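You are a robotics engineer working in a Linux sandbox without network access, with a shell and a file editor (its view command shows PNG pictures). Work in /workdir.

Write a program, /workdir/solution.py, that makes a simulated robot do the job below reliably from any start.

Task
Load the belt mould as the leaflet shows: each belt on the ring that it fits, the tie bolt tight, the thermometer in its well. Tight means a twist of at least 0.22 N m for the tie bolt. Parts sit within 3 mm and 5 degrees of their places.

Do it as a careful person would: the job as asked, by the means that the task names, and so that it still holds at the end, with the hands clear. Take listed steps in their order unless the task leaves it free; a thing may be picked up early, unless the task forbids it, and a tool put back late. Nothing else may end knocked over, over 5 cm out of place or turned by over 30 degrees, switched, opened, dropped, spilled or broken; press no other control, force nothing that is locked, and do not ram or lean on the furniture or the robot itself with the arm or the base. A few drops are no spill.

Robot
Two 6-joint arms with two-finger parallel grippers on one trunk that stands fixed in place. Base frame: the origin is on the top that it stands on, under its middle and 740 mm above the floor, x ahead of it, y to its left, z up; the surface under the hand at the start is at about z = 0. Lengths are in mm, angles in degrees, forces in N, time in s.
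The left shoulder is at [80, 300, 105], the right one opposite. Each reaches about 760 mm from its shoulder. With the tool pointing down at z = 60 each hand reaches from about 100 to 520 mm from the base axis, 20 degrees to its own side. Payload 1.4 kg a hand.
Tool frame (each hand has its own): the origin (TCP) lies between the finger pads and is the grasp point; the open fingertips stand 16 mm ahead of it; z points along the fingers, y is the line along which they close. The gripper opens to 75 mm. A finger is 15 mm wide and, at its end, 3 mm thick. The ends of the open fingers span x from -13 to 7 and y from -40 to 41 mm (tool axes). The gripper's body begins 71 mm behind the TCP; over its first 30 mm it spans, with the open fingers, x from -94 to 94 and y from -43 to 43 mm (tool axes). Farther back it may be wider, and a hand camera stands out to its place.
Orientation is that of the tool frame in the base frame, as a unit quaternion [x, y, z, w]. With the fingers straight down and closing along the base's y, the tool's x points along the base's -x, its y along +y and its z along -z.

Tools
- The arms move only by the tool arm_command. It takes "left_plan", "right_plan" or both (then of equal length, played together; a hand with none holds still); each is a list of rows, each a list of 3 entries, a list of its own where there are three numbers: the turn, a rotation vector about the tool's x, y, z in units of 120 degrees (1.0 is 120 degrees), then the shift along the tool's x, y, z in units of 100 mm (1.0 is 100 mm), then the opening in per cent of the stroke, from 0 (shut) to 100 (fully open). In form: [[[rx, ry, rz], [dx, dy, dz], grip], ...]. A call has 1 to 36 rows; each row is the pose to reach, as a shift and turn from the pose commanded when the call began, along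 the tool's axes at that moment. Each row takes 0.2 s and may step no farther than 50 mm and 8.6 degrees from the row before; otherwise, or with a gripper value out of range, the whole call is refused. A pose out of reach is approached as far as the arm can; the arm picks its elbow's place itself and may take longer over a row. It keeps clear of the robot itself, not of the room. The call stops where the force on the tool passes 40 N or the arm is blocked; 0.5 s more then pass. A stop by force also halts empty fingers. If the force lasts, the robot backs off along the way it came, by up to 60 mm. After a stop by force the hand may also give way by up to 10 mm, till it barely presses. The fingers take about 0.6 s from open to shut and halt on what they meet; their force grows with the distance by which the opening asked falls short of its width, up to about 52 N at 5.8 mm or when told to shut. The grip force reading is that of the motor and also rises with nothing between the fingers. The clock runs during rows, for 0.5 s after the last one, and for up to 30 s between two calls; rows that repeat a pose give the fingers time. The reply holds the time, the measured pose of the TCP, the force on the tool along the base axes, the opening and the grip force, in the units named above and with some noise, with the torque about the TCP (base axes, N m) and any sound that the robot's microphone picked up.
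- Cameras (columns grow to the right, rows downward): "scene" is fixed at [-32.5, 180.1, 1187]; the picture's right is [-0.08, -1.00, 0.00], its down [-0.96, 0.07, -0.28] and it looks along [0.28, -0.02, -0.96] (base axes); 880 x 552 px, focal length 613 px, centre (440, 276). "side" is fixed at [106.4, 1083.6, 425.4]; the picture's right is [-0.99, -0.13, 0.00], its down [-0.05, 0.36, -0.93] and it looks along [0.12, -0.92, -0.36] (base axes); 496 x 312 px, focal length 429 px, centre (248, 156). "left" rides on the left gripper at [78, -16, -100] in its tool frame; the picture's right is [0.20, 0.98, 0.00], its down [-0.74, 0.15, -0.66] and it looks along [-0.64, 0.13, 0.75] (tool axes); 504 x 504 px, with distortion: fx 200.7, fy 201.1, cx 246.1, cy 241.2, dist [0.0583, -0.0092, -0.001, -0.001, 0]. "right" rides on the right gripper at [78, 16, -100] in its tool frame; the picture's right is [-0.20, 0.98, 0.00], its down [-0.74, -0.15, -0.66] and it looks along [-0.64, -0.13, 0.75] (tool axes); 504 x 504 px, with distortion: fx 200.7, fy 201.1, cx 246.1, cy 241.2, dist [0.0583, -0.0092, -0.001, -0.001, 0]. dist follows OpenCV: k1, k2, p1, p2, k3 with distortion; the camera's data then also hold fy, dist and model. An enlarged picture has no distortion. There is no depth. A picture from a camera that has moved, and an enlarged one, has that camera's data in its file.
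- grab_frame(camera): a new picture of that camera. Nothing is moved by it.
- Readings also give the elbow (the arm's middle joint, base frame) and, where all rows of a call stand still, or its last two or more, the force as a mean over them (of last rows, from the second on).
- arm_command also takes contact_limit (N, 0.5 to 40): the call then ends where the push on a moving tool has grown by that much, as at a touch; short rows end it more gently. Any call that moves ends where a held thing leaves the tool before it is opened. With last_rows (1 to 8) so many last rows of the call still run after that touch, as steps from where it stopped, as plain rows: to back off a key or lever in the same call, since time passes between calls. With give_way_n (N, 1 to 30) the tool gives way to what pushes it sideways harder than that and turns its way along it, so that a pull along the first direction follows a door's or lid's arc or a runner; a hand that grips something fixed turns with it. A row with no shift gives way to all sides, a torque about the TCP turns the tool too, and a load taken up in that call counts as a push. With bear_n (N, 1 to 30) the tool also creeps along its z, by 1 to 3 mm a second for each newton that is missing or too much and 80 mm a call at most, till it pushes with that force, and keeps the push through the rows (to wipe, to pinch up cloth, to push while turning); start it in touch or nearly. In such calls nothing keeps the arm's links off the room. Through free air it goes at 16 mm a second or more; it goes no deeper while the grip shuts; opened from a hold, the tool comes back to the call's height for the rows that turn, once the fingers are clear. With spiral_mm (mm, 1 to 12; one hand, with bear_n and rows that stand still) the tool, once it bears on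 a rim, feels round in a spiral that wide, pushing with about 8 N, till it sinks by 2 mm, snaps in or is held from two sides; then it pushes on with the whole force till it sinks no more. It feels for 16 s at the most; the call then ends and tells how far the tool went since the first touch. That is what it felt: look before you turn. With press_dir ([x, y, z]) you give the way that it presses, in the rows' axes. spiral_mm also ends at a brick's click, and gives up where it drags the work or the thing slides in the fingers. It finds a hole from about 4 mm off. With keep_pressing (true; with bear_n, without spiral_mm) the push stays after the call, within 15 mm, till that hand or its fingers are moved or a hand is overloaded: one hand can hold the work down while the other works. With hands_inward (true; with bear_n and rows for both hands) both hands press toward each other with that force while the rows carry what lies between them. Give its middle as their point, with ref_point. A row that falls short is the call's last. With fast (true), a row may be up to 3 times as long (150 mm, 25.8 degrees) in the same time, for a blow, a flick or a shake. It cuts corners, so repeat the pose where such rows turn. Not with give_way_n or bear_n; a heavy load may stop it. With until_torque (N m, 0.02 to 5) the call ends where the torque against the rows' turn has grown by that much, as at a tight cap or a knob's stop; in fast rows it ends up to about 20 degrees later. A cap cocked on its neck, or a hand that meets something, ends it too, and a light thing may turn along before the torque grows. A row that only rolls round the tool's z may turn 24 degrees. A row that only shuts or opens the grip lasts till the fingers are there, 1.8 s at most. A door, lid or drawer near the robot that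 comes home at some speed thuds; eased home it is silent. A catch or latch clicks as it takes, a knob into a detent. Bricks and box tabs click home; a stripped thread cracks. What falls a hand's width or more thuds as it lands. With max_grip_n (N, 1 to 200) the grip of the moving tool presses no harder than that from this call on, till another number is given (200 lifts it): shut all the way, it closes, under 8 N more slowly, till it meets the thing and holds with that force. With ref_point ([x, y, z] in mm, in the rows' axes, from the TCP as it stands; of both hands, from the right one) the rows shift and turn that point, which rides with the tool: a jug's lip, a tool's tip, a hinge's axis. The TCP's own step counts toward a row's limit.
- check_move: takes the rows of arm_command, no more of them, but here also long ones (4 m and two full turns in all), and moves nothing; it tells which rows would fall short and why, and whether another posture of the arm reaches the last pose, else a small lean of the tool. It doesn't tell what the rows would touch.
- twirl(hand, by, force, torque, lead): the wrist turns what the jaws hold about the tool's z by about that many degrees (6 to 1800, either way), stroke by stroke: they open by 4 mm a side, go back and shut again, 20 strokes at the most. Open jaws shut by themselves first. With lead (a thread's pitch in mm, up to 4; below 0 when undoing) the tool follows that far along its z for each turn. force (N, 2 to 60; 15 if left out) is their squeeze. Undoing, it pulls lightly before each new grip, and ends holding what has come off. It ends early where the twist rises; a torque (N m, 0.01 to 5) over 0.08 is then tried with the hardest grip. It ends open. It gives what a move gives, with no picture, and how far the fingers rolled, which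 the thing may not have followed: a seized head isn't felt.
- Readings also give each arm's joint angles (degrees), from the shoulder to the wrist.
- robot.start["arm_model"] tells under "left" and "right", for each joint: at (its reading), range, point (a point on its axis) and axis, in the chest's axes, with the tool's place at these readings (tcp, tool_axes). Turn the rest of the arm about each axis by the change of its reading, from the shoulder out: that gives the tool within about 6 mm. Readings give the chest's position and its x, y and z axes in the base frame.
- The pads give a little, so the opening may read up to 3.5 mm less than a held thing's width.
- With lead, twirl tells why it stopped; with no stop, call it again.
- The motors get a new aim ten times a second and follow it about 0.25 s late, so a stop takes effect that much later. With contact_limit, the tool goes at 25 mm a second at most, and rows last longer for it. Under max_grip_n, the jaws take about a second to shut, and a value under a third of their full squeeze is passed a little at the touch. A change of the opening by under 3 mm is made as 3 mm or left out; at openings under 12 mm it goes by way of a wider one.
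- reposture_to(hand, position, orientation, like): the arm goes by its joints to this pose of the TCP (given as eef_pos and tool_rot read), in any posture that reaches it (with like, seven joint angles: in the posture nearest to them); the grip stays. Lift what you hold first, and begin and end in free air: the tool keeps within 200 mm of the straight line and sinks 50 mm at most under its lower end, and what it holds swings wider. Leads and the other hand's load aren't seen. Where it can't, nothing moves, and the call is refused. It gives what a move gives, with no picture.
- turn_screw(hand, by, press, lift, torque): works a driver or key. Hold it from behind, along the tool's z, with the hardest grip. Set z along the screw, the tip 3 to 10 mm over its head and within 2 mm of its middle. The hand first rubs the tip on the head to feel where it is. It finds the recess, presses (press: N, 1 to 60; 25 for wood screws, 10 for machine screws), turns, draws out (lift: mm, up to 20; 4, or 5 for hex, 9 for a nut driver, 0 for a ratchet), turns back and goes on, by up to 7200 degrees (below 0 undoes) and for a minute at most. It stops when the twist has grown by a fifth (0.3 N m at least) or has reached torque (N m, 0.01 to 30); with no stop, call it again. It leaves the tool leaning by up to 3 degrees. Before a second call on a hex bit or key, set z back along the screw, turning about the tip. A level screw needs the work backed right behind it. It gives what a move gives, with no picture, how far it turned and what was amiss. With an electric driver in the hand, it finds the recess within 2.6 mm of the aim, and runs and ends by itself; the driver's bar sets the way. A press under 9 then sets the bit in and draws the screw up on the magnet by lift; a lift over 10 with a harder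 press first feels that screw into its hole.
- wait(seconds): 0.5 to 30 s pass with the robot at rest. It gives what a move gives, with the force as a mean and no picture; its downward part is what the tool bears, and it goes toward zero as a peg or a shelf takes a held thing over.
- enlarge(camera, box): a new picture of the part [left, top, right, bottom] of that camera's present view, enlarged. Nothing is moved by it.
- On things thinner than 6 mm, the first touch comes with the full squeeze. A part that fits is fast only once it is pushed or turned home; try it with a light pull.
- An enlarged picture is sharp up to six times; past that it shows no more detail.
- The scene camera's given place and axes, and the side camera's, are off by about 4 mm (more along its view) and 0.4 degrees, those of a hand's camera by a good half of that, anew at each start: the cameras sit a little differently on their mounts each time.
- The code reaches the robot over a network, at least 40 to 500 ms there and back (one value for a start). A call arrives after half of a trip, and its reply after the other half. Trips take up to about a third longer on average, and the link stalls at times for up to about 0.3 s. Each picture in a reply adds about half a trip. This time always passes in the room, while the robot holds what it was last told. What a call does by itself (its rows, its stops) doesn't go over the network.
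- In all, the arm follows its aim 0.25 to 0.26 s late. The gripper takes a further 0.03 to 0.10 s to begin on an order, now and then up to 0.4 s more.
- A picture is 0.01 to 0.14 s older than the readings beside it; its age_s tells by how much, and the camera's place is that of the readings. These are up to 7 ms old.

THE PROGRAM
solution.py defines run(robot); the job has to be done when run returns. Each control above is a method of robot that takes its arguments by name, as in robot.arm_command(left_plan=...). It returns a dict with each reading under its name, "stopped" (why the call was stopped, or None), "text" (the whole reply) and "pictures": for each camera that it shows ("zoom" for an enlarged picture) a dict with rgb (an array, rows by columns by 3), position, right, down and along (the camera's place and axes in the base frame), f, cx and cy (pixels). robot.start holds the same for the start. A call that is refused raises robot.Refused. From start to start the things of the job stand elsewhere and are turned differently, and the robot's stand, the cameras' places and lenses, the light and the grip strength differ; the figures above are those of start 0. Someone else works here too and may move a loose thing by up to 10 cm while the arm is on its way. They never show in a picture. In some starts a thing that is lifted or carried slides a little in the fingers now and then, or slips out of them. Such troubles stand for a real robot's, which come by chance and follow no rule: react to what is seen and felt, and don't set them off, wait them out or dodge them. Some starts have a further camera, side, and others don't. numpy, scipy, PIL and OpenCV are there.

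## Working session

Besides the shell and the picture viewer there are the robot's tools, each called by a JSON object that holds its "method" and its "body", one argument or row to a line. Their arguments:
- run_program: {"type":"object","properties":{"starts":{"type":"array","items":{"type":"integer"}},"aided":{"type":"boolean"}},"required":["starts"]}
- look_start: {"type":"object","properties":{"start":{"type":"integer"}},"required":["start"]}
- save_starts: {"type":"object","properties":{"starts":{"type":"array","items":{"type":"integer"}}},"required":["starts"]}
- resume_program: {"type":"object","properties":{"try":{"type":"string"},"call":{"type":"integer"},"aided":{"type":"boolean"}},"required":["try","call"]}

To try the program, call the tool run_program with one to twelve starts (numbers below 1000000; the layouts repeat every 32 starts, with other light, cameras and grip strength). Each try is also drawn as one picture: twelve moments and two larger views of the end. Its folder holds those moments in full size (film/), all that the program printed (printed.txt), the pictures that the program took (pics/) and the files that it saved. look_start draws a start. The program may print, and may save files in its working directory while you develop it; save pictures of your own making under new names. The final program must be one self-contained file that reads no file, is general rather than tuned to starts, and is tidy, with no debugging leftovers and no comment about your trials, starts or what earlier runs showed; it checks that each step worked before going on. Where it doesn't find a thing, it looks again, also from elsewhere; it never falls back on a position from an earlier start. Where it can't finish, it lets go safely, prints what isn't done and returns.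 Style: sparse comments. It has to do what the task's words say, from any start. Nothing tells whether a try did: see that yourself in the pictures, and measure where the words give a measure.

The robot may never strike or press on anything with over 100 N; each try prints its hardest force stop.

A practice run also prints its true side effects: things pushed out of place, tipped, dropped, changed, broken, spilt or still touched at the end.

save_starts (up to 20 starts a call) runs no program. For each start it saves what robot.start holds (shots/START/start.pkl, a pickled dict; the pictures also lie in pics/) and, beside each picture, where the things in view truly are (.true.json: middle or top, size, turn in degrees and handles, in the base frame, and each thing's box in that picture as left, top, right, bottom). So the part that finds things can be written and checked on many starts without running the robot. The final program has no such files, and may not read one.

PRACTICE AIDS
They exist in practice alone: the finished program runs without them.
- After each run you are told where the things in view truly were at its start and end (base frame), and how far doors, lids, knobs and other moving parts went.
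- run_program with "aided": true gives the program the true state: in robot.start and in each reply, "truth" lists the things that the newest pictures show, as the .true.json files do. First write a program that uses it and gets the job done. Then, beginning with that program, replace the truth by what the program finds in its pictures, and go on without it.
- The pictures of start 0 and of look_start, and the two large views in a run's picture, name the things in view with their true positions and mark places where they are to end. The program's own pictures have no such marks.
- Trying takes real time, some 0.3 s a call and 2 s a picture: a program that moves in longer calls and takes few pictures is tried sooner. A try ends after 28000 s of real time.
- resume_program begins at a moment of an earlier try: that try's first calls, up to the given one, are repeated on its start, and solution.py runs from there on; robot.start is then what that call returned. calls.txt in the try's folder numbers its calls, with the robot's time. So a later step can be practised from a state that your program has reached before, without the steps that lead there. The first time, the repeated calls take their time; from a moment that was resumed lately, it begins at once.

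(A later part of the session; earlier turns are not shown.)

```bash
cd /workdir && cat dev/p70*.py dev/p90*.py
```

```text
# ---------------------------------------------------------------- moving about

RAISED = np.array([0, -27.7, 96.6, 33.1, 0, 0])
TUCKED = np.array([0, -42, 92, 82, 0, 0])
PARKED = np.array([75, -3, 60, 45, 0, 0])
AVERTED = np.array([125, 30, 18, 80, 0, 0])
# Postures that between them leave all of the table open to the fixed camera.
ASIDE = [PARKED, AVERTED, np.r_[-5, PARKED[1:]], np.r_[40, PARKED[1:]]]
SHOULDER_BERTH = 16
EFFORT = np.array([6.0, 6.0, 5.0, 3.5, 3.0, 1.5])


def shortfall(value, enough):
    """A cost that grows from 0 to 1 as a margin shrinks from enough to nothing."""
    return np.clip(1 - value / enough, 0, None) ** 2


def lifted(T, height):
    return shift(z=height) @ T


def parked(arm, posture=PARKED):
    return np.r_[posture[0] * SIDES[arm.hand], posture[1:]]


class Room:
    """The free space for one arm, with what it holds."""

    def __init__(self, table, arm, opening=None, but=(), alone=False, berth=0):
        self.arm = arm
        self.carried = self.riding(table, arm, arm.opening if opening is None else opening, but)
        self.solids = table.solids([*but, *(each.load for each in table.arms.values())]) + [(MAST, np.eye(4))]
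        self.solids += [(PEDESTAL, shift(*each.foot)) for each in table.arms.values() if each is not arm]
        if 'leaflet' in table.things:
            self.solids += [(BOARD, table['leaflet']), (BOXES, table['leaflet'])]
        for other in table.arms.values():
            if other is not arm:
                carried = self.riding(table, other, other.width, but)
                centres, radii = other.balls(parked(other, AVERTED) if alone else other.q, carried)
                radii[0] += SHOULDER_BERTH
                self.solids.append((Balls(centres, radii + berth), np.eye(4)))

    @staticmethod
    def riding(table, arm, opening, but=()):
        balls = [hand_balls(arm.hand, opening)]
        if arm.load and arm.load not in but:
            balls.append(load_balls(SHAPES[arm.load], table.things[arm.load].local))
        return np.vstack(balls)

    def gaps(self, qs, floor=0.0):
        """The least distance to anything, and to postures where the arm was stopped, for each set of joint angles."""
        centres, radii = self.arm.balls(qs, self.carried)
        gaps = np.minimum(centres[..., 2] - radii - floor, 60)
        for shape, T in self.solids:
            at_least = norm(centres - apply(T, shape.centre), axis=-1) - radii - shape.bound
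            near = np.nonzero(at_least < np.minimum(gaps, 40))
            if len(near[0]):
                gaps[near] = np.minimum(gaps[near], shape.distance(apply(inv(T), centres[near])) - radii[near[-1]])
        hand = centres[:, 12:]
        upper_arm = (norm(hand[:, :, None] - centres[:, None, :7], axis=-1) - 0.85 * radii[:7]).min(2)
        foot = PEDESTAL.distance((hand - self.arm.foot).reshape(-1, 3)).reshape(upper_arm.shape)
        gaps = np.minimum(gaps.min(1), (np.minimum(upper_arm, foot) - radii[12:]).min(1))
        for q in self.arm.mishaps:
            away = norm(centres - self.arm.balls(q, self.carried)[0], axis=-1).max(1)
            gaps = np.minimum(gaps, 5 - 3 * len(self.arm.mishaps) + away / 4)
        return gaps

    def best(self, paths, extra=0.0, least=2.0, enough=12.0):
        """Of tool poses by [step of a path, kind, variant]: each kind's least awkward variant, and its cost."""
        paths = np.asarray(paths)
        qs = self.arm.joints(paths)
        play = slack(qs).min(0)
        heights = (paths[..., 2, :3] @ self.carried[:, :3].T + paths[..., 2, 3:] - self.carried[:, 3]).min(0)
        strain = shortfall(qs[..., 2].min(0) - 14, 35) + 2 * shortfall(play, 12)
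        strain += norm(qs[0, ..., 4:] / [90, 150], axis=-1)
        strain += extra + 4 * shortfall(heights[..., self.carried[:, 3] > 10].min(-1), enough)
        strain[(play < 2) | (heights.min(-1) < least - 1)] = np.inf
        variants, costs = np.zeros(len(play), int), np.full(len(play), np.inf)
        for choice in strain.argsort(1).T:
            i = np.flatnonzero(strain[np.arange(len(play)), choice] < costs)
            if not len(i):
                break
            gaps = np.min([self.gaps(q[i, choice[i]], -enough) for q in qs], 0)
            cost = np.where(gaps < least, np.inf, 4 * shortfall(gaps, enough) + strain[i, choice[i]])
            variants[i] = np.where(cost < costs[i], choice[i], variants[i])
            costs[i] = np.minimum(cost, costs[i])
        return variants, costs

    def route(self, start, goal):
        """Waypoints in joint space, from a road map whose roads are checked as they are wanted; loads stay low."""
        ends = np.array([start, goal])
        margins, places = self.gaps(ends, 10), forward(self.arm.hand, ends)[:, :3, 3]
        random = np.random.default_rng(1)
        for count, spread, least in ((250, 0.7, 22), (15, 1.5, 22), (250, 1.5, 14), (15, 2.5, 10), (250, 2.5, 6)):
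            t = random.random((count, 1))
            noise = random.normal(size=(count, 6)) * random.random((count, 1)) * spread * [18, 25, 25, 10, 12, 12]
            noise[:, 3] -= noise[:, 1] + noise[:, 2]
            high = [np.r_[q[0], RAISED[1:4], q[4:] * k] for q in ends for k in (0, 1)]
            high += [np.r_[turn, TUCKED[1:]] for turn in np.linspace(start[0], goal[0], 5)]
            high += [self.arm.joints(lifted(T, rise)) for T in self.arm.at(ends) for rise in (25, 50)]
            nodes = np.vstack([start + t * (goal - start) + noise, *high, *self.arm.waypoints[-20:]])
            nodes = np.clip(nodes[~np.isnan(nodes).any(1)], LOWEST + 3, HIGHEST - 3)
            nodes = np.vstack([ends, nodes[self.gaps(nodes, 10) > least - 2]])
            lengths = cdist(nodes * EFFORT, nodes * EFFORT)
            heights = forward(self.arm.hand, nodes)[:, 2, 3] * bool(self.arm.load)
            costs, checked = lengths * (1 + ((heights + heights[:, None]) / 300) ** 2) + 30, set()
            while len(checked) < 900:
                total, before = dijkstra(costs, indices=0, return_predecessors=True)
                if total[1] > 1e6:
                    break
                path = [1]
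                while path[0]:
                    path.insert(0, before[path[0]])
                roads = [road for road in zip(path, path[1:]) if road not in checked]
                if not roads:
                    return list(nodes[path])
                for i, j in roads:
                    qs = np.linspace(nodes[i], nodes[j], int(lengths[i, j] / 14) + 3)
                    gaps, away = self.gaps(qs, 10), cdist(forward(self.arm.hand, qs)[:, :3, 3], places)
                    wanted = (np.minimum(margins, 0.7 * margins) - 2 + away * least / 100).min(1, initial=least)
                    toll = lengths[i, j] * 4 * shortfall(gaps, 40).mean() if (gaps > wanted).all() else 1e7
                    costs[i, j] = costs[j, i] = costs[i, j] + toll
                    checked |= {(i, j), (j, i)}
        raise Trouble(f'no free way for the {self.arm.hand} arm')

    def paced(self, waypoints, step):
        """Rows along straight legs in joint space, easing in and out of each leg and slow where it is tight."""
        rows = []
        for a, b in zip(waypoints, waypoints[1:]):
            qs = np.linspace(a, b, 25)
            far = norm(np.diff(self.arm.balls(qs, self.carried)[0], axis=0), axis=-1).max(1)
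            speeds = np.clip(0.9 * self.gaps((qs[1:] + qs[:-1]) / 2), 10, step)
            times = np.r_[0, np.cumsum(np.maximum(far / speeds, np.abs(b - a).max() / 24 / 7) + 1e-6)]
            ramp = np.cumsum([0.4] + [1] * int(times[-1]) + [0.5, 0.1])
            rows += [a + (b - a) * t for t in np.interp(ramp / ramp[-1], times / times[-1], np.linspace(0, 1, 25))]
        return rows


class Mover:
    """Takes the arms from place to place, and their cameras to what they are to see."""

    def __init__(self, table):
        self.table, self.arms = table, list(table.arms.values())

    def other(self, arm):
        return next(each for each in self.arms if each is not arm)

    def travel(self, arm, goal, opening=None, settle=True):
        """Goes to a tool pose or to joint angles by a free way; the fingers narrow only when they are there."""
        goal = arm.joints(goal) if goal.ndim == 2 else goal
        if slack(goal) < -1.5:
            raise Trouble(f'{arm.hand} arm cannot reach')
        widest = max(arm.opening, opening or 0)
        room = Room(self.table, arm, max(widest, arm.width))
        waypoints = room.route(arm.aim, goal)
        arm.play(room.paced(waypoints, 30 if arm.load else 40), widest)
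        arm.waypoints += waypoints[:-1]
        if settle:
            arm.settle([goal], opening)

    def park(self, arm, posture=PARKED):
        if np.abs(arm.aim - parked(arm, posture)).max() > 4:
            self.travel(arm, parked(arm, posture), settle=False)

    def make_room(self, arm, point):
        """Takes the other arm out of the way of work at a point, unless it holds something."""
        other = self.other(arm)
        if not other.load:
            self.park(other, AVERTED if norm((point - other.foot)[:2]) < 170 else PARKED)

    def vantage(self, arm, point, distance, aside=0, tilt=0):
        """A tool pose from which the hand's camera sees a point well, and its cost."""
        yaws, tilts, nearer = np.mgrid[-75:76:15, -30:91:6, 0:3].reshape(3, -1)
        ahead = bearing(point - arm.foot)
        poses = np.array([downward(point, ahead + a, t) @ shift(5, 0, distance * (0.22 * k - 1))
                          for a, t, k in zip(yaws, tilts, nearer)])
        room = Room(self.table, arm, alone=not self.other(arm).load, berth=20)
        unlike = np.abs(yaws - aside) / 15 + np.abs(tilts - tilt) / 25 + nearer / 2
        variants, costs = room.best([[poses]], unlike, 20, 45)
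        return poses[variants[0]], costs[0]

    def observers(self, *look):
        """The arms, the one with the better vantage first."""
        return sorted(self.arms, key=lambda arm: self.vantage(arm, *look)[1])

    def behold(self, arm, point, distance=170, aside=0, tilt=0):
        """Brings a hand's camera to look at a point; gives its wide view, or None if it cannot."""
        T, cost = self.vantage(arm, point, distance, aside, tilt)
        if np.isinf(cost):
            return None
        self.make_room(arm, T[:3, 3])
        self.travel(arm, T)
        view = self.table.wide(arm.hand)
        self.table.sight_fingers(view)
        self.table.align(view)
        return view

    def unfold(self):
        """Lifts both hands from where they start to above all that stands on the table."""
        for arm in self.arms:
            arm.play(Room(self.table, arm).paced([arm.aim, np.r_[arm.aim[0], RAISED[1:]]], 40))

    def look_from_above(self, wanted):
        """Surveys with the fixed camera, with the arms swung here and there, until the wanted things are found."""
        for posture in ASIDE:
            if all(name in self.table.things for name in wanted):
                return
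            for arm in self.arms:
                self.park(arm, posture)
            self.table.survey(self.table.overview('scene'))

    def look_around(self, wanted):
        """Goes over the table with the hands' cameras, until the wanted things are found."""
        middle = self.table['base'] if 'base' in self.table.things else pose(rz(90), (150, 0, 0))
        for spot in apply(middle, [(x, y, 0) for x in (0, -220, 220, -440, 440) for y in (-150, 120)]):
            if all(name in self.table.things for name in wanted):
                return
            view = self.behold(self.observers(spot, 210)[0], spot, 210)
            if view:
                self.table.survey(view, spot[:2] - 230, spot[:2] + 230)

    def calibrate(self, arm):
        """Looks at known things from several postures, which shows the errors of the arm."""
        points = [self.table.middle(name) for name in self.table.things if name in ('base', *ROUND)]
        points.sort(key=lambda point: norm(point - arm.foot) + 1000 * (point[0] < arm.foot[0] + 30))
        points = sorted(points[:7], key=lambda point: bearing(point - arm.foot))
        middle = np.mean(points, 0)
        for point, distance, aside in ((middle, 200, 0), (points[0], 150, -30), (points[-1], 150, 30),
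                                       (self.table.middle('base'), 170, -30)):
            self.behold(arm, point, distance, aside)


# ---------------------------------------------------------------- the job

MOST_TRIES = 10
MOST_FAILURES = 40
EASY_REACH = 630


class Job(Loader):
    """Takes the steps in their order, and tries again where one goes wrong."""

    def __init__(self, table):
        super().__init__(table)
        self.steps = [(self.stack, name) for name in MOULD] + [
            (self.insert, 'bolt'), (self.confirm, 'bolt'), (self.tighten, 'bolt'),
            (self.insert, 'thermometer'), (self.confirm, 'thermometer')]
        self.done, self.failures = set(), 0

    def steps_left(self):
        return [(action, name) for action, name in self.steps if name not in self.table.stacked
                or action in (self.confirm, self.tighten) and (action, name) not in self.done]

    def get_ready(self):
        self.look_from_above(NEEDED)
        self.look_around(['base'])
        if 'base' not in self.table.things:
            raise Trouble('the mould base is nowhere to be seen')
        self.look_from_above(['leaflet'])
        for arm in self.arms:
            self.calibrate(arm)
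        self.look_around([*MOULD, *RODS])
        for name in self.loose():
            self.bring_within_reach(name)

    def loose(self):
        return [name for name in [*RODS, *MOULD] if name in self.table.things and not self.table.things[name].parent]

    def seek(self, name):
        """Looks for a thing from above, from near by and under the rods; tells whether it is found."""
        self.look_from_above([name])
        self.look_around([name])
        for rod in sorted({*RODS} & {*self.loose()} - self.table.handled):
            if name not in {*self.table.things, *self.table.handled}:
                self.lay_aside(rod)
                self.look_from_above([name])
        return name in self.table.things

    def look_in_place(self, name):
        """Looks whether a thing that is nowhere on the table is on the mould after all."""
        if name in RODS:
            return self.confirm(name)
        point = self.seat(name)[:3, 3]
        arm = self.observers(point, 150, 0, 30)[0]
        self.behold(arm, point, 150, 0, 30)
        self.seated(arm, name)

    def uncover(self, name):
        """Lays aside what lies on a thing, or keeps the hands from it."""
        table = self.table
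        near = [other for other in self.loose() if 0 < norm(table.middle(other) - table.middle(name)) < 200]
        for other in near[:]:
            points = apply(inv(table[name]), load_balls(SHAPES[other], table[other])[:, :3])
            if other in RODS and name not in RODS and SHAPES[name].distance(points).min() < 9:
                self.lay_aside(other)
                near.remove(other)
        if np.isinf(self.ratings(name, table[name]).min()):
            self.inspect(name)
        for other in near:
            if np.isfinite(self.ratings(name, table[name]).min()):
                return
            if np.isfinite(self.ratings(name, table[name], but=[other]).min()):
                self.lay_aside(other)

    def bring_within_reach(self, name):
        """Clears the way for a part that lies too far off to be taken, and drags it nearer."""
        table = self.table
        for _ in range(8):
            arm = min(self.arms, key=lambda each: norm(table.middle(name) - each.foot))
            away = (table.middle(name) - arm.foot) * [1, 1, 0]
            if name in RODS or norm(away) < EASY_REACH + 20 or np.isfinite(self.ratings(name, table[name]).min()):
                return
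            outward, stroke = unit(away), norm(away) - EASY_REACH
            for other in self.loose():
                along, beside, _ = (table.middle(other) - table.middle(name)) @ rz(bearing(outward))
                if -stroke - 170 < along < 0 and abs(beside) < 85 + SHAPES[other].bound:
                    self.lay_aside(other)
            self.drag(arm, name, -min(stroke, 70) * outward)
            if not self.seek(name):
                raise Trouble(f'{name} is nowhere to be seen')

    def lay_aside(self, name):
        rests, arm = self.rests(name), self.holder(name)
        costs = np.array([self.ratings(name, T) for T in rests])
        if arm:
            a, h = self.arms.index(arm), HOLDS[name].index(arm.hold)
        else:
            a, h = self.take(name, Plan(costs.min(0)))
        if np.isfinite(costs[:, a, h]).any():
            return self.set_down(self.arms[a], rests[costs[:, a, h].argmin()])
        as_held = pose(self.table[name][:3, :3])
        balls = load_balls(SHAPES[name], as_held)
        self.set_down(self.arms[a], self.rests(name, [lifted(as_held, (balls[:, 3] - balls[:, 2]).max())])[0])

    def find_mould(self):
        """Finds the base anew, with all that sits on it."""
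        table, was = self.table, self.table['base']
        for posture in [None, *ASIDE]:
            for arm in self.arms * (posture is not None):
                self.park(arm, posture)
            table.forget('base')
            table.survey(table.overview('scene'))
            if 'base' in table.things:
                return
            table.put('base', was)
        raise Trouble('the mould base is nowhere to be seen')

    def recover(self, trouble, failures):
        """Gets the hands clear after a step has gone wrong, and notes what they no longer hold."""
        for arm in self.arms:
            way_back, stuck_at = arm.way_back, arm.q
            if arm.load:
                self.feel_load(arm)
            elif arm.opening < 10:
                arm.grip(arm.width + 20)
            if way_back:
                arm.mishaps.append(stuck_at)
                arm.play(way_back)
            elif arm.pose[2, 3] < 340 and Room(self.table, arm).gaps(arm.q[None])[0] < 15:
                arm.retreat(lifted(arm.pose, 30), 6)
        if isinstance(trouble, Lost):
            self.find_mould()
        for arm in self.arms:
            if arm.load and failures % 3 == 0:
                self.lay_aside(arm.load)

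    def persist(self, action, *arguments):
        """Does something, and tries again where it goes wrong."""
        trouble = None
        for failures in range(MOST_TRIES):
            try:
                if trouble:
                    self.recover(trouble, failures)
                action(*arguments)
            except (Trouble, self.table.robot.Refused, KeyError, np.linalg.LinAlgError) as error:
                trouble, self.failures = error, self.failures + 1
                print(error)
            else:
                for arm in self.arms:
                    arm.mishaps.clear()
                return True
        return False

    def take_step(self):
        action, name = self.steps_left()[0]
        if not self.seek(name):
            return self.look_in_place(name)
        if name in self.loose():
            self.bring_within_reach(name)
            self.uncover(name)
        action(name)
        self.done.add((action, name))

    def clear_hands(self):
        for arm in self.arms:
            if arm.load:
                self.lay_aside(arm.load)
        for arm in self.arms:
            self.park(arm)


def run(robot):
    job = Job(Table(robot))
    going = job.persist(job.unfold) and job.persist(job.get_ready)
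    while going and job.steps_left():
        going = job.persist(job.take_step) and job.failures < MOST_FAILURES
    job.persist(job.clear_hands)
    left = [f'{action.__name__} {name}' for action, name in job.steps_left()]
    print('Not done: ' + ', '.join(left) if left else 'The mould is loaded.')
```

```bash
cd /workdir && cat dev/p50*.py; cat dev/t116.py dev/t110.py dev/ed.py
```

```text
# ---------------------------------------------------------------- arms

class Trouble(Exception):
    """A step went wrong; it may be tried again."""


class Stopped(Trouble):
    """The robot has cut a move short."""


class Lost(Trouble):
    """The mould is not seen where it was."""


class Estimate:
    """A Kalman filter over named groups of numbers."""

    def __init__(self):
        self.x, self.P, self.slots = np.zeros(0), np.zeros((0, 0)), {}

    def __getitem__(self, key):
        return self.x[self.slots[key]]

    def reset(self, key, mean, sigma):
        if key not in self.slots:
            self.slots[key] = len(self.x) + np.arange(len(sigma))
            self.x, self.P = np.pad(self.x, (0, len(sigma))), np.pad(self.P, (0, len(sigma)))
        i = self.slots[key]
        self.P[i] = self.P[:, i] = 0
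        self.x[i], self.P[i, i] = mean, np.square(sigma)

    def fade(self, key, kept, sigma):
        """Lets a group drift back towards its unknown state."""
        i = self.slots[key]
        self.x[i] *= kept
        self.P[i] *= kept
        self.P[:, i] *= kept
        self.P[i, i] += (1 - kept ** 2) * np.square(sigma)

    def slopes(self, keys, function):
        value = function()
        H = np.zeros((len(value), len(self.x)))
        for i in np.concatenate([self.slots[key] for key in set(keys)]):
            if self.P[i, i] > 0:
                self.x[i] += 0.01
                H[:, i] = (function() - value) * 100
                self.x[i] -= 0.01
        return H

    def update(self, H, misfit, gate):
        """Takes in a misfit of unit noise and slopes H, unless it is too large to believe."""
        prior, weight = self.x.copy(), inv(H @ self.P @ H.T + np.eye(len(H)))
        if misfit() @ weight @ misfit() > gate ** 2:
            return False
        gain = self.P @ H.T @ weight
        for _ in range(2):
            self.x = prior + gain @ (H @ (self.x - prior) - misfit())
        self.P -= gain @ H @ self.P
        self.P = (self.P + self.P.T) / 2
        return True


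class Frame:
    """A pose that rides on a parent and is known but for the motions in free."""

    def __init__(self, estimate, key, anchor, free, parent=None, pivot=None):
        self.estimate, self.key, self.anchor, self.free, self.parent = estimate, key, anchor, free, parent
        self.pivot = anchor[:3, 3] if pivot is None else pivot
        self.keys = [key] + (parent.keys if parent else [])
        estimate.reset(key, 0, np.arange(6) < len(free))

    @property
    def local(self):
        return displaced(self.anchor, self.estimate[self.key][:len(self.free)] @ self.free, self.pivot)

    @property
    def pose(self):
        return self.parent.pose @ self.local if self.parent else self.local


def motion(values):
    return pose(rot(values[3:6]), values[:3])


WOBBLE = np.array([0.8, 0.8, 0.8, 0.25, 0.25, 0.25])
STROKE = 75.0
DROOP = np.array([0.05, 0.15, 0.15, 0.25, 0.15, 0.2])
STICKING = np.array([0.12, 0.22, 0.3, 0.2, 0.1, 0.12])
SHAKE = np.array([0.65, 1.0, -1.15, 0.7, 0.6, 0.6])


class Arm:
    """One arm. Its poses are true ones; those that the robot reads or is given are called told."""

    def __init__(self, robot, hand, estimate):
        self.robot, self.hand, self.estimate = robot, hand, estimate
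        self.foot = arm_foot(hand)
        # Shift and lean of the foot, zero of each joint, sag of shoulder, elbow and wrist.
        estimate.reset(hand, [4, 0, 0, 0, -0.8, 0, 0, 1, 0, 1, 0, 0, 0, 0, 0.8],
                       [6, 5, 3, 0.6, 1, 0.1, 1.5, 1.2, 1.2, 1.5, 2.5, 3.5, 0.5, 0.5, 0.6])
        self.keys = [hand, hand + ' wobble']
        estimate.reset(self.keys[1], 0, WOBBLE)
        self.read(robot.start)
        self.opening, self.load = STROKE, None
        self.mishaps, self.way_back, self.waypoints = [], [], []
        self.lose_track()
        mount = inv(self.told) @ View(robot.start['pictures'][hand]).T
        self.camera = Frame(estimate, hand + ' camera', mount, freedom((3, 3, 3), (0.3, 0.3, 0.3)), self)

    def read(self, reply):
        side = SIDES[self.hand]
        angles = np.array(reply[f'{self.hand}_joint angles'])[[0, 1, 3, 4, 5, 6]]
        self.q = angles * [-side, 1, 1, 1, side, -side] - [0, 0, 0, 0, 90 * side, 0]
        self.told = pose(forward(self.hand, self.q)[:3, :3], reply[f'{self.hand}_eef_pos'])
        self.rounding = inv(forward(self.hand, self.q)) @ self.told
        self.width = reply[f'{self.hand}_gripper_width']
        self.reply = reply

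    def bent(self, q):
        """The true joint angles for told ones, and the true pose of the arm's stand."""
        errors = self.estimate[self.hand]
        levers = np.sin(np.radians(np.cumsum(q[..., 1:4], -1) - [0, 14, 0]))
        q = q + errors[6:12]
        q[..., 1:4] += errors[12:15] * levers
        return q, shift(*self.foot) @ motion(errors) @ shift(*-self.foot)

    @property
    def wobble(self):
        """The error that holds only near the present posture."""
        return motion(self.estimate[self.keys[1]])

    def at(self, q):
        true, stand = self.bent(q)
        return stand @ forward(self.hand, true) @ self.wobble

    @property
    def pose(self):
        return self.at(self.q) @ self.rounding

    def joints(self, T):
        """Told joint angles that bring the tool to the true pose T."""
        stand = self.bent(self.q)[1]
        true = q = inverse(self.hand, inv(stand) @ T @ inv(self.wobble))
        for _ in range(2):
            q = q + true - self.bent(q)[0]
        return q

    def balls(self, q, carried):
        true, stand = self.bent(q)
        centres, radii = arm_balls(self.hand, true, carried)
        return apply(stand, centres), radii

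    def lose_track(self):
        """Rows count from the pose last commanded, which is not read; it is learnt from where the arm settles."""
        self.sent, self.track = self.told, Estimate()
        free = freedom((8, 8, 8), (1.5, 1.5, 1.5))
        self.offset = Frame(self.track, 'offset', np.eye(4), free, pivot=self.told[:3, 3])
        self.track.reset('droop', 0, DROOP)

    def keep_track(self):
        def misfit():
            return (self.aim - self.q) / STICKING

        self.track.fade('droop', 0.97, DROOP * (3 if self.load == 'bolt' else 1))
        if not self.track.update(self.track.slopes(['offset', 'droop'], misfit), misfit, 9.0):
            self.lose_track()

    @property
    def command(self):
        return self.offset.pose @ self.sent

    @property
    def aim(self):
        """The joint angles at which the arm should come to rest."""
        q = inverse(self.hand, self.command) + self.track['droop']
        return self.q if np.isnan(q).any() else q

    def play(self, qs, opening=None, behind=22, **options):
        """Runs one row for each set of joint angles; raises Stopped where the arm does not get there."""
        self.opening = self.opening if opening is None else float(np.clip(opening, 0, STROKE))
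        self.way_back = []
        poses, trail = [self.command], np.array([self.aim, *qs])
        for T in forward(self.hand, np.array(qs) - self.track['droop']):
            count = int(max(np.divide(gap(poses[-1], T), (48, 8.4))) / (3 if options.get('fast') else 1)) + 1
            poses += [blend(poses[-1], T, (k + 1) / count) for k in range(count)]
        for part in np.array_split(np.array(poses[1:]), -(-len(poses[1:]) // 36)):
            rows = [[(rotvec(D[:3, :3]) / 120).tolist(), (D[:3, 3] / 100).tolist(), self.opening / STROKE * 100]
                    for D in inv(self.command) @ part]
            before = self.told
            self.read(self.robot.arm_command(**{f'{self.hand}_plan': rows}, **options))
            far, turn = gap(before, self.told)
            self.estimate.fade(self.keys[1], np.exp(-0.06 - far / 150 - turn / 30), WOBBLE)
            self.track.fade('droop', np.exp(-far / 300 - turn / 60), DROOP * (3 if self.load == 'bolt' else 1))
            self.sent = inv(self.offset.pose) @ part[-1]
            far, turn = gap(self.told, part[-1])
            short = [value for key, value in self.reply.items() if 'out of reach' in key]
            stopped = self.reply['stopped'] or far > (7 if short else behind) or turn > (6 if short else 15)
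            if stopped or short:
                self.lose_track()
            if stopped:
                away = norm(trail - self.q, axis=1)
                self.way_back = list(trail[:max(np.argmax(away < away.min() + 2), 1)][::-1][:6])
                raise Stopped(f'{self.hand} arm: {self.reply["stopped"] or short or "held back"}')

    def line(self, T, step, start=None):
        """Joint angles along a straight line of the tool to the pose T."""
        start = self.at(self.aim) if start is None else start
        far, turn = gap(start, T)
        count = int(np.ceil(max(far / step, turn / 5, 1)))
        qs = self.joints(np.array([blend(start, T, (k + 1) / count) for k in range(count)]))
        if slack(qs).min() < -1.5:
            raise Trouble(f'{self.hand} arm cannot reach')
        return list(qs)

    def settle(self, qs, opening=None, shake=1.6, shaking=0.0, free=True, **options):
        """Runs rows, then a fading shake that frees the joints from their friction."""
        sizes = np.r_[np.full(len(qs), shaking), np.linspace(shake, 0.25, 14), 0]
        qs = np.array(list(qs) + [qs[-1]] * 15)
        shake = (sizes * (-1) ** np.arange(len(qs))[::-1])[:, None] * SHAKE
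        room = np.minimum(qs - LOWEST, HIGHEST - qs).min(0) + 1.5
        self.play(qs + np.clip(shake, -np.abs(room), np.abs(room)), opening, **options)
        if free:
            self.keep_track()

    def go(self, T, step=15, within=np.inf, point=(0, 0, 0), **options):
        """Moves in a straight line, and settles anew while a point of the tool rests too far off; gives how far."""
        aim = T
        for _ in range(5):
            self.settle(self.line(aim, step), **options)
            miss = apply(T, point) - apply(self.pose, point)
            if not within < norm(miss) < 7:
                break
            aim = shift(*0.35 * miss) @ aim
        return norm(miss)

    def retreat(self, T, step):
        """Goes as far towards a pose as the joints allow."""
        poses = [blend(self.at(self.aim), T, t) for t in np.linspace(1, 0, 6)]
        self.go(next((S for S in poses if slack(self.joints(S)) > 0), poses[-1]), step)

    def roll(self, angle, step, **options):
        """Turns the last joint alone to an angle, and rests there."""
        q = self.aim
        angles = np.linspace(q[5], angle, int(abs(angle - q[5]) / step) + 2)
        self.play([np.r_[q[:5], each] for each in [*angles[1:], angle, angle, angle]], **options)

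    @property
    def twist(self):
        """The torque against a clockwise turn of the last joint, in N m."""
        force = self.reply.get(f'{self.hand}_mean force', self.reply[f'{self.hand}_force'])
        lever = -FLANGE[2, 3] / 1000 * self.told[:3, 0]
        return -self.told[:3, 2] @ (self.reply[f'{self.hand}_wrist_torque'] + np.cross(lever, force))

    def grip(self, opening, **options):
        self.play([self.aim] * 3, opening, **options)
exec(open('/workdir/dev/t110.py').read())
_m=merit;ims=[]
def merit(name,fit):
    m=_m(name,fit)
    if name=='bolt':
        print(round(m,2),'sup',round(fit.support,2),'share',round(fit.share,2),painted(fit.view,name,fit.T),apply(fit.T,BOLT.centre))
        if m>0.4: ims.append(crop(view,SHAPES[name],fit.T,330,'%.2f'%m,True,k=1.3))
    return m
print(list(sets('055_start291').items())[0])
t,view=fresh('055_start291');t.survey(view)
for n in t.things: print(n,t.middle(n).round())
tile(ims[:8],4)
exec(open('/workdir/dev/dv.py').read())
def sets(run):
    fs=sorted(glob.glob(f'/workdir/runs/{run}/pics/*.png'),key=lambda f:int(os.path.basename(f).split('_')[0]))
    ov=[i for i,f in enumerate(fs) if f.endswith('scene.png') and i+9<len(fs) and all('zoom' in g for g in fs[i+1:i+10])]
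    ss=sorted(glob.glob(f'/workdir/runs/{run}/s*.jpg'),key=lambda f:int(os.path.basename(f)[1:-4]))
    return {int(os.path.basename(s)[1:-4]):fs[i:i+10] for s,i in zip(ss,ov)}
def setup(run,ck,n):
    s=int(run.split('start')[1]);f=f'/workdir/runs/{run}/ck_{ck}.pkl'
    t=offline(f,s);st=pickle.load(open(f,'rb'));T=View(st['pics']['scene']).T;t.cameras['scene'].anchor=T;t.cameras['scene'].pivot=T[:3,3];t.cameras['scene'].free=freedom((4,4,8),(0.4,0.4,0.4),T[:3,:3])
    t.handled=set(st.get('handled',()))
    pics=[loadpic(g) for g in sets(run)[n]]
    for a in t.arms.values(): a.q=parked(a);a.told=a.sent=forward(a.hand,a.q)
    return t,t.view('scene',stitched(pics[0],pics[1:],2.4))
def fresh(run,k=0):
    s=int(run.split('start')[1]);F=Fake(s)
    F.start['pictures']={c:loadpic(f'/workdir/runs/{run}/pics/000_{c}.png') for c in ('scene','left','right')}
    t=Table(F)
    for a in t.arms.values(): a.q=parked(a);a.told=a.sent=forward(a.hand,a.q)
    pics=[loadpic(g) for g in list(sets(run).values())[k]]
    return t,t.view('scene',stitched(pics[0],pics[1:],2.4))
import sys
def sub(f,a,b,n=1):
    import glob
    p=glob.glob(f'/workdir/dev/{f}*.py')[0];s=open(p).read()
    assert s.count(a)>=1,(f,a)
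    assert n!=1 or s.count(a)==1,(f,a,s.count(a))
    open(p,'w').write(s.replace(a,b))
```

```bash
cd /workdir && cat dev/p80*.py dev/p85*.py; sed -n 1,90p dev/p10*.py
```

```text
# ---------------------------------------------------------------- stacking the mould

class Stacker(Handler):
    """Puts rings, belts, cover and collar on the base."""

    def seat(self, name):
        """Where a part belongs: on the axis of the part that it slips over."""
        below = ['base'] + [other for other in MOULD[:MOULD.index(name)] if not other.startswith('belt')]
        return shift(*self.table[below[-1]][:2, 3], SEATS[name])

    def see_mould(self, arm, name):
        """Looks at the top of the mould, where the named part belongs; gives the view."""
        below = (['base'] + MOULD[:MOULD.index(name)])[-3:]
        for radius in (65, 150)[len(below) == 1:]:
            view = self.table.close_up(arm.hand, self.seat(name)[:3, 3] + 10 * UP, radius)
            if sum(bool(self.table.sight(view, other)) for other in below):
                return view
        raise Lost('the mould is not where it had been seen')

    def stack(self, name):
        table, belt = self.table, name.startswith('belt')
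        touch = 13 if belt else 5
        way = dict(backs=(8 * belt, touch + 25), but=['base', 'ring' + name[4:]])
        arm = self.holder(name) or self.fetch(name, self.ratings(name, self.seat(name), **way))
        turn = self.bearer(arm, self.seat(name), **way)

        def over(height):
            return self.carrying(arm, turn, lifted(self.seat(name), height))

        self.make_room(arm, table.middle('base'))
        self.travel(arm, over(touch + 22))
        for step in range(5):
            if not (self.sight_load(arm, self.see_mould(arm, name)) or self.sight_load(arm)):
                raise Trouble(f'{name} is not seen in the hand')
            if step and norm((table[name] - self.seat(name))[:2, 3]) < 0.8 + 0.2 * step:
                break
            arm.go(over(touch + 4), 8, 1.2)
        # A belt is let go when the finger inside it is about to meet its ring.
        lowest = 14 + SEATS[name] - apply(over(0), FINGERTIPS)[:, 2].min() if belt else -0.5
        arm.go(over(lowest), 3, 2.0, shake=1.2, shaking=0.8, free=False)
        self.release(arm, arm.width + 4 if belt else arm.hold.opening)
        for _ in range(4):
            arm.retreat(lifted(arm.at(arm.aim), 28), 6)
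            if self.seated(arm, name):
                return
            if not belt or norm((table[name] - self.seat(name))[:2, 3]) > 8:
                break
            self.press_belt(arm, name)
        raise Trouble(f'{name} does not sit in its place')

    def press_belt(self, arm, name):
        """Pushes a belt that hangs on its ring down with both fingertips."""
        T = arm.at(arm.aim)
        T = pose(swing(T[:3, 1], T[:3, 1] * [1, 1, 0]) @ T[:3, :3])
        tips = apply(T, FINGERTIPS)
        T[:3, 3] = self.seat(name)[:3, 3] + 12 * UP - [*tips.mean(0)[:2], tips[:, 2].min()]
        arm.go(lifted(T, 16), 8, 1.0, opening=2 * SHAPES[name].radius - 7)
        arm.go(lifted(T, -0.5), 2, 2.0, shake=1.2, shaking=0.8, free=False)

    def seated(self, arm, name):
        """Looks whether a part sits in its place, and if so notes it as part of the mould."""
        table = self.table
        base = table.things['base']
        for scale in (1, 2.5):
            table.mount(name, base, inv(base.pose) @ self.seat(name), scale * freedom((1.5, 1.5, 3), (4, 4, 0)))
            if table.sight(self.see_mould(arm, name), name) and table[name][2, 3] > SEATS[name] - 5:
                break
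        else:
            table.forget(name)
            raise Trouble(f'{name} is not seen in its place')
        off, lean = (table[name] - self.seat(name))[:3, 3], angle(table[name][:3, 2], UP)
        if norm(off) > 2.2 or lean > 3.5:
            table.put(name, table[name], 3.0)
            return False
        table.fix(name, inv(base.pose) @ shift(*off[:2] / 2) @ self.seat(name))
        return True


# ---------------------------------------------------------------- bolt and thermometer

# What each goes into, the mouth of its hole there, how far the hand takes it in, and how far it then sinks.
HOLES = {'bolt': ('collar', 16 * UP, 95, 139), 'thermometer': ('base', WELL_AT, 24, 30)}
KNOB_HEIGHT = 161
# The knob is held on the axis of the wrist's last joint, so that one joint alone turns it.
KNOB_IN_HAND = np.array([-44.0, 0.0, -41.0])
STROKE_END = 100
PITCH = 1.25
SNUG, TIGHT = 0.28, 0.38


class Loader(Stacker):
    """Puts the bolt and the thermometer into their holes, and tightens the bolt."""

    def mouth(self, name):
        part, place = HOLES[name][:2]
        return shift(*apply(self.table[part], place))

    def watch(self, name):
        """Looks at a rod and the mould together with every camera; tells whether one saw both."""
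        table, seen = self.table, []
        marks = MOULD[-4:] if name == 'bolt' else ['base'] + MOULD[:4]
        for camera in table.cameras:
            middle = (table.middle(name) + self.mouth(name)[:3, 3]) / 2
            view = table.close_up(camera, middle, SHAPES[name].bound + 45)
            if table.align(view, marks):
                seen.append(bool(table.sight(view, name)))
        if not seen:
            raise Lost('the mould is not where it had been seen')
        return any(seen)

    def stray(self, name):
        """How far the tip of a rod is beside its hole, and how unsure that is."""
        table = self.table

        def offset():
            return (table[name] - self.mouth(name))[:2, 3]

        H = table.estimate.slopes(table.things[name].keys + table.things[HOLES[name][0]].keys, offset)
        return norm(offset()), np.sqrt(np.linalg.eigvalsh(H @ table.estimate.P @ H.T)[-1])

    def depth(self, name):
        return (self.mouth(name) - self.table[name])[2, 3]

    def line_up(self, arm, name, over):
        """Brings the tip just over its hole, while the other hand looks on from one side and another."""
        watcher = self.other(arm)
        for step, aside in enumerate((-40, 40, 0, -40, 40, 0)):
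            point = self.mouth(name)[:3, 3] + SHAPES[name].bound / 2 * UP
            if not step or self.stray(name)[1] > 0.6:
                if not self.behold(watcher, point, SHAPES[name].bound + 130, aside, 50):
                    self.park(watcher, ASIDE[step % 2])
            seen = self.watch(name)
            off, unsure = self.stray(name)
            if not seen:
                self.sight_load(arm)
            elif step and off < 1.0 + 0.2 * step and unsure < 0.6 + 0.06 * step ** 2:
                return
            arm.go(over(8), 8, 1.5, self.table.things[name].local[:3, 3])
        raise Trouble(f'{name} does not come over its hole')

    def insert(self, name):
        depth = HOLES[name][2]
        way = dict(backs=(0, depth / 2, depth + 35))
        goal = lifted(self.mouth(name), -depth)
        arm = self.holder(name) or self.fetch(name, self.ratings(name, goal, **way))
        self.make_room(arm, self.table.middle('base'))
        turn = self.bearer(arm, goal, **way)

        def over(height):
            return self.carrying(arm, turn, lifted(self.mouth(name), height))

        self.travel(arm, over(35))
        self.sight_load(arm)
        self.line_up(arm, name, over)
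        arm.go(over(-16), 2, shake=1.0, shaking=0.8, free=False)
        self.doubt_hold(arm, scale=2)
        seen = self.watch(name)
        off, unsure = self.stray(name)
        if not seen or self.depth(name) < 8 or off > 4 + 2 * unsure:
            raise Trouble(f'{name} does not go into its hole')
        self.make_room(arm, self.table.middle('base'))
        if arm.go(over(-depth), 4, shake=1.0, shaking=0.7, free=False) > 12:
            raise Trouble(f'{name} sticks in its hole')
        self.release(arm, 56)
        self.note_rod(name)
        arm.retreat(backed(arm.at(arm.aim), 55, True), 10)

    def note_rod(self, name, screwed_in=0):
        self.table.fix(name, inv(self.table['base']) @ lifted(self.mouth(name), -HOLES[name][3] - screwed_in))

    def confirm(self, name):
        """Looks whether a rod stands in its hole, from one side and another."""
        self.note_rod(name)
        point = self.table.middle(name) + SHAPES[name].bound / 2 * UP
        for aside in (0, 45):
            for arm in self.observers(point, 190, aside, 50):
                if self.behold(arm, point, 190, aside, 50) and self.watch(name):
                    return self.note_rod(name)
        self.table.forget(name)
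        raise Trouble(f'{name} is not seen in its hole')

    def on_knob(self, arm, roll=0.0, above=0.0):
        knob = apply(self.table['bolt'], (KNOB_HEIGHT + above) * UP)
        return downward(knob, bearing(knob - arm.foot) - roll) @ shift(*-KNOB_IN_HAND)

    def reach_knob(self):
        """Brings the open fingers of the better placed hand down round the knob; gives that arm."""
        table = self.table
        arm = max(self.arms, key=lambda each: slack(each.joints(self.on_knob(each))))
        self.make_room(arm, table.middle('base'))
        above = max((h for h in (0, 6, 12, 18, 24) if slack(arm.joints(self.on_knob(arm, 0, h))) > 0), default=0)
        self.travel(arm, self.on_knob(arm, 0, above), STROKE)
        for _ in range(2):
            view = table.close_up(arm.hand, self.mouth('bolt')[:3, 3], 70)
            if not sum(bool(table.sight(view, mark)) for mark in MOULD[-4:]):
                raise Lost('the mould is not where it had been seen')
            if arm.go(self.on_knob(arm), 6, 1.0, KNOB_IN_HAND) > 4:
                raise Trouble('something keeps the hand from the knob')
        return arm

    def stroke(self, arm, idle):
        """Turns the held knob, in small steps once it resists; tells whether it has got tight."""
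        twists = np.zeros(6)
        while arm.aim[5] < STROKE_END - 3:
            if twists[-1] > 0.12:
                arm.roll(arm.aim[5] + 6, 7)
            else:
                try:
                    arm.roll(STROKE_END, 7.5, until_torque=0.22)
                except Stopped:
                    arm.roll(arm.aim[5] + 5, 7)
            twists = np.r_[twists[1:], arm.twist - idle]
            if twists[-2:].mean() > TIGHT or twists.min() > SNUG:
                return True
        return False

    def tighten(self, name):
        """Screws the bolt in, stroke by stroke, until it resists with well over the twist asked for."""
        arm, idle = self.reach_knob(), []
        for stroke in range(20):
            arm.roll(-STROKE_END, 22, fast=True)
            idle.append(-arm.twist)
            sunk = min(stroke * PITCH * STROKE_END / 180, 5)
            arm.go(self.on_knob(arm, -STROKE_END, -sunk), 6, 1.3, KNOB_IN_HAND, shake=1.3)
            arm.grip(0, max_grip_n=36)
            held = 30 < arm.width < 43
            tight = held and self.stroke(arm, np.clip(np.mean(idle), 0, 0.15))
            arm.grip(62)
            if not held:
                raise Trouble('the grip on the knob failed')
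            if tight:
                self.note_rod(name, 5)
                return arm.roll(0, 8, opening=STROKE)
        raise Trouble('the bolt does not get tight')
"""Loads the belt mould: rings with their belts, cover, collar, tie bolt, thermometer."""
from copy import copy

import cv2
import numpy as np
from scipy import fft
from scipy.sparse.csgraph import dijkstra
from scipy.spatial import ConvexHull
from scipy.spatial.distance import cdist
from scipy.spatial.transform import Rotation

UP = np.array([0.0, 0.0, 1.0])
inv = np.linalg.inv
norm = np.linalg.norm


# ---------------------------------------------------------------- geometry

def rx(a):
    c, s = np.cos(np.radians(a)), np.sin(np.radians(a))
    return np.array([[1, 0, 0], [0, c, -s], [0, s, c]])


def ry(a):
    c, s = np.cos(np.radians(a)), np.sin(np.radians(a))
    return np.array([[c, 0, s], [0, 1, 0], [-s, 0, c]])


def rz(a):
    c, s = np.cos(np.radians(a)), np.sin(np.radians(a))
    return np.array([[c, -s, 0], [s, c, 0], [0, 0, 1]])


def rot(vector):
    return Rotation.from_rotvec(vector, degrees=True).as_matrix()


def rotvec(R):
    return Rotation.from_matrix(R).as_rotvec(degrees=True)


def pose(R=np.eye(3), p=(0, 0, 0)):
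    T = np.eye(4)
    T[:3, :3], T[:3, 3] = R, p
    return T


def shift(x=0.0, y=0.0, z=0.0):
    return pose(p=(x, y, z))


def apply(T, points):
    return np.asarray(points) @ T[:3, :3].T + T[:3, 3]


def about(R, point):
    return pose(R, point - R @ point)


def unit(v):
    v = np.asarray(v, float)
    return v / np.maximum(norm(v, axis=-1, keepdims=True), 1e-12)


def angle(a, b):
    return np.degrees(np.arccos(np.clip(unit(a) @ unit(b), -1, 1)))


def bearing(v):
    return np.degrees(np.arctan2(v[1], v[0]))


def swing(a, b):
    """The least rotation that takes direction a to direction b."""
    axis = np.cross(a, b)
    if norm(axis) < 1e-9:
        axis = np.cross(a, [0.6, 0.8, 0.01])
    return rot(unit(axis) * angle(a, b))


def blend(A, B, t):
    R = A[:3, :3] @ rot(rotvec(A[:3, :3].T @ B[:3, :3]) * t)
    return pose(R, A[:3, 3] + (B[:3, 3] - A[:3, 3]) * t)


def gap(A, B):
    return norm(A[:3, 3] - B[:3, 3]), norm(rotvec(A[:3, :3].T @ B[:3, :3]))
```

```bash
cd /workdir && cat dev/t117.py dev/t118.py; grep -n "MAST\|PEDESTAL" dev/p[0-9]*.py | head -20; grep -n "def shades" -A8 dev/p30*.py; ls runs | tail -30; df -h /workdir | tail -1
```

```text
exec(open('/workdir/dev/t110.py').read())
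_m=merit;rows=[]
def merit(name,fit):
    m=_m(name,fit)
    if m>0.3:
        view=fit.view;contour=Contour(view,fit.shape,fit.T,most=150)
        aside=contour.normals*(1.5+3*view.scale(fit.T[:3,3])+contour.radii)[:,None]
        px=np.vstack([contour.px+aside,contour.px-aside]);around=px[view.shows(view.ground(px,-1.0),[(fit.shape,fit.T)])]
        col=wood=0.6
        if len(around):
            lab=view.colours(around);c=colourful(lab);h=shades(lab)[2];col=c.mean();wood=(c&(h>45)&(h<100)).mean()
        ok=np.abs(contour.offsets(3))<1.5
        key={'bolt':'bolt','thermometer':'thermometer'}.get(name,name.replace(' ',''))
        tr=TR.get(key);d=norm(apply(fit.T,fit.shape.centre)[:2]-tr['centre'][:2]) if tr else -1
        rows.append((run,name,d,m,fit.support,fit.share,col,wood,ok[contour.radii==0].mean(),ok[contour.radii>0].mean() if (contour.radii>0).any() else 1,*apply(fit.T,fit.shape.centre)[:2]))
    return m
runs=sorted(os.path.basename(r) for k in ('045','048','051','055') for r in glob.glob(f'/workdir/runs/{k}_start*'))[int(sys.argv[1])::2]
for run in runs:
    try:
        TR=truth(int(run.split('start')[1]));t,view=fresh(run);t.survey(view)
    except Exception as e: print(run,repr(e))
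    pickle.dump(rows,open(f'/workdir/dev/feat{sys.argv[1]}.pkl','wb'))
import pickle,numpy as np
R=sum((pickle.load(open(f'/workdir/dev/feat{k}.pkl','rb')) for k in (0,1)),[])
print(len(R),len({r[0] for r in R}))
def show(f,names,label):
    out=[]
    for run in sorted({r[0] for r in R}):
        for n in names:
            rs=[r for r in R if r[0]==run and r[1]==n]
            t=max([f(r) for r in rs if 0<=r[2]<16],default=0);fa=max([(f(r),r[10:]) for r in rs if r[2]>30],default=(0,0))
            out.append((round(t-fa[0],2),round(t,2),round(fa[0],2),run[:3]+run[9:],n,np.round(fa[1]).tolist()))
    print(label,'least true',sorted(float(o[1]) for o in out)[:9],'top false',sorted((float(o[2]) for o in out),reverse=True)[:8]);
    for o in sorted(out)[:6]: print('   ',*o)
tb=lambda x:min(1,0.45+0.65*x)
old=lambda r:r[3]
wood=lambda r:r[3]/tb(r[6])*tb(r[7])
for n in ('bolt','thermometer'):
    show(old,[n],'old');show(wood,[n],'wood')
    T=np.array([r[3:10] for r in R if r[1]==n and 0<=r[2]<16 and r[3]>0.55]);F=np.array([r[3:10] for r in R if r[1]==n and r[2]>30 and r[3]>0.42])
    np.set_printoptions(precision=2,suppress=True);print(np.percentile(T,[3,20,50],axis=0));print(len(F),np.percentile(F,[20,50,80,97],axis=0) if len(F) else '')
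others=sorted({r[1] for r in R}-{'bolt','thermometer','roll','holder','base'})
show(old,others,'old');show(wood,others,'wood')
for n in ('base','holder'): show(old,[n],'old');show(wood,[n],'wood')
dev/p20_shapes.py:177:PEDESTAL = Hull([(x, y, z) for x in (-41, 41) for y in (-106, 106) for z in (-20, 64)])
dev/p20_shapes.py:178:MAST = Lathe([(0, 0), (58, 0), (58, 45), (38, 70), (38, 600), (0, 600)])
dev/p70_plan.py:34:        self.solids = table.solids([*but, *(each.load for each in table.arms.values())]) + [(MAST, np.eye(4))]
dev/p70_plan.py:35:        self.solids += [(PEDESTAL, shift(*each.foot)) for each in table.arms.values() if each is not arm]
dev/p70_plan.py:63:        foot = PEDESTAL.distance((hand - self.arm.foot).reshape(-1, 3)).reshape(upper_arm.shape)
dev/p75_handle.py:116:        solids = table.solids([name]) + [(MAST, np.eye(4))] + [(PEDESTAL, shift(*arm.foot)) for arm in self.arms]
18:def shades(lab):
19-    """Lightness, chroma and hue."""
20-    light, a, b = np.moveaxis(lab, -1, 0)
21-    return light, np.hypot(a, b), np.degrees(np.arctan2(b, a)) % 360
22-
23-
24-def contrasts(rgb, steel):
25-    """Smooth channels to seek edges in; with steel, those that set grey and black off against colour."""
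26-    light, a, b = cv2.split(lab_of(rgb))
050_start3
050_start40
050_start9
051_start257
051_start264
051_start265
051_start267
051_start269
051_start270
051_start271
051_start273
051_start275
051_start276
051_start277
051_start278
052_start23
053_start277
054_start275
055_start279
055_start280
055_start281
055_start283
055_start284
055_start285
055_start286
055_start287
055_start288
055_start289
055_start290
055_start291
/dev/vda        252G   21G   61G  25% /
```

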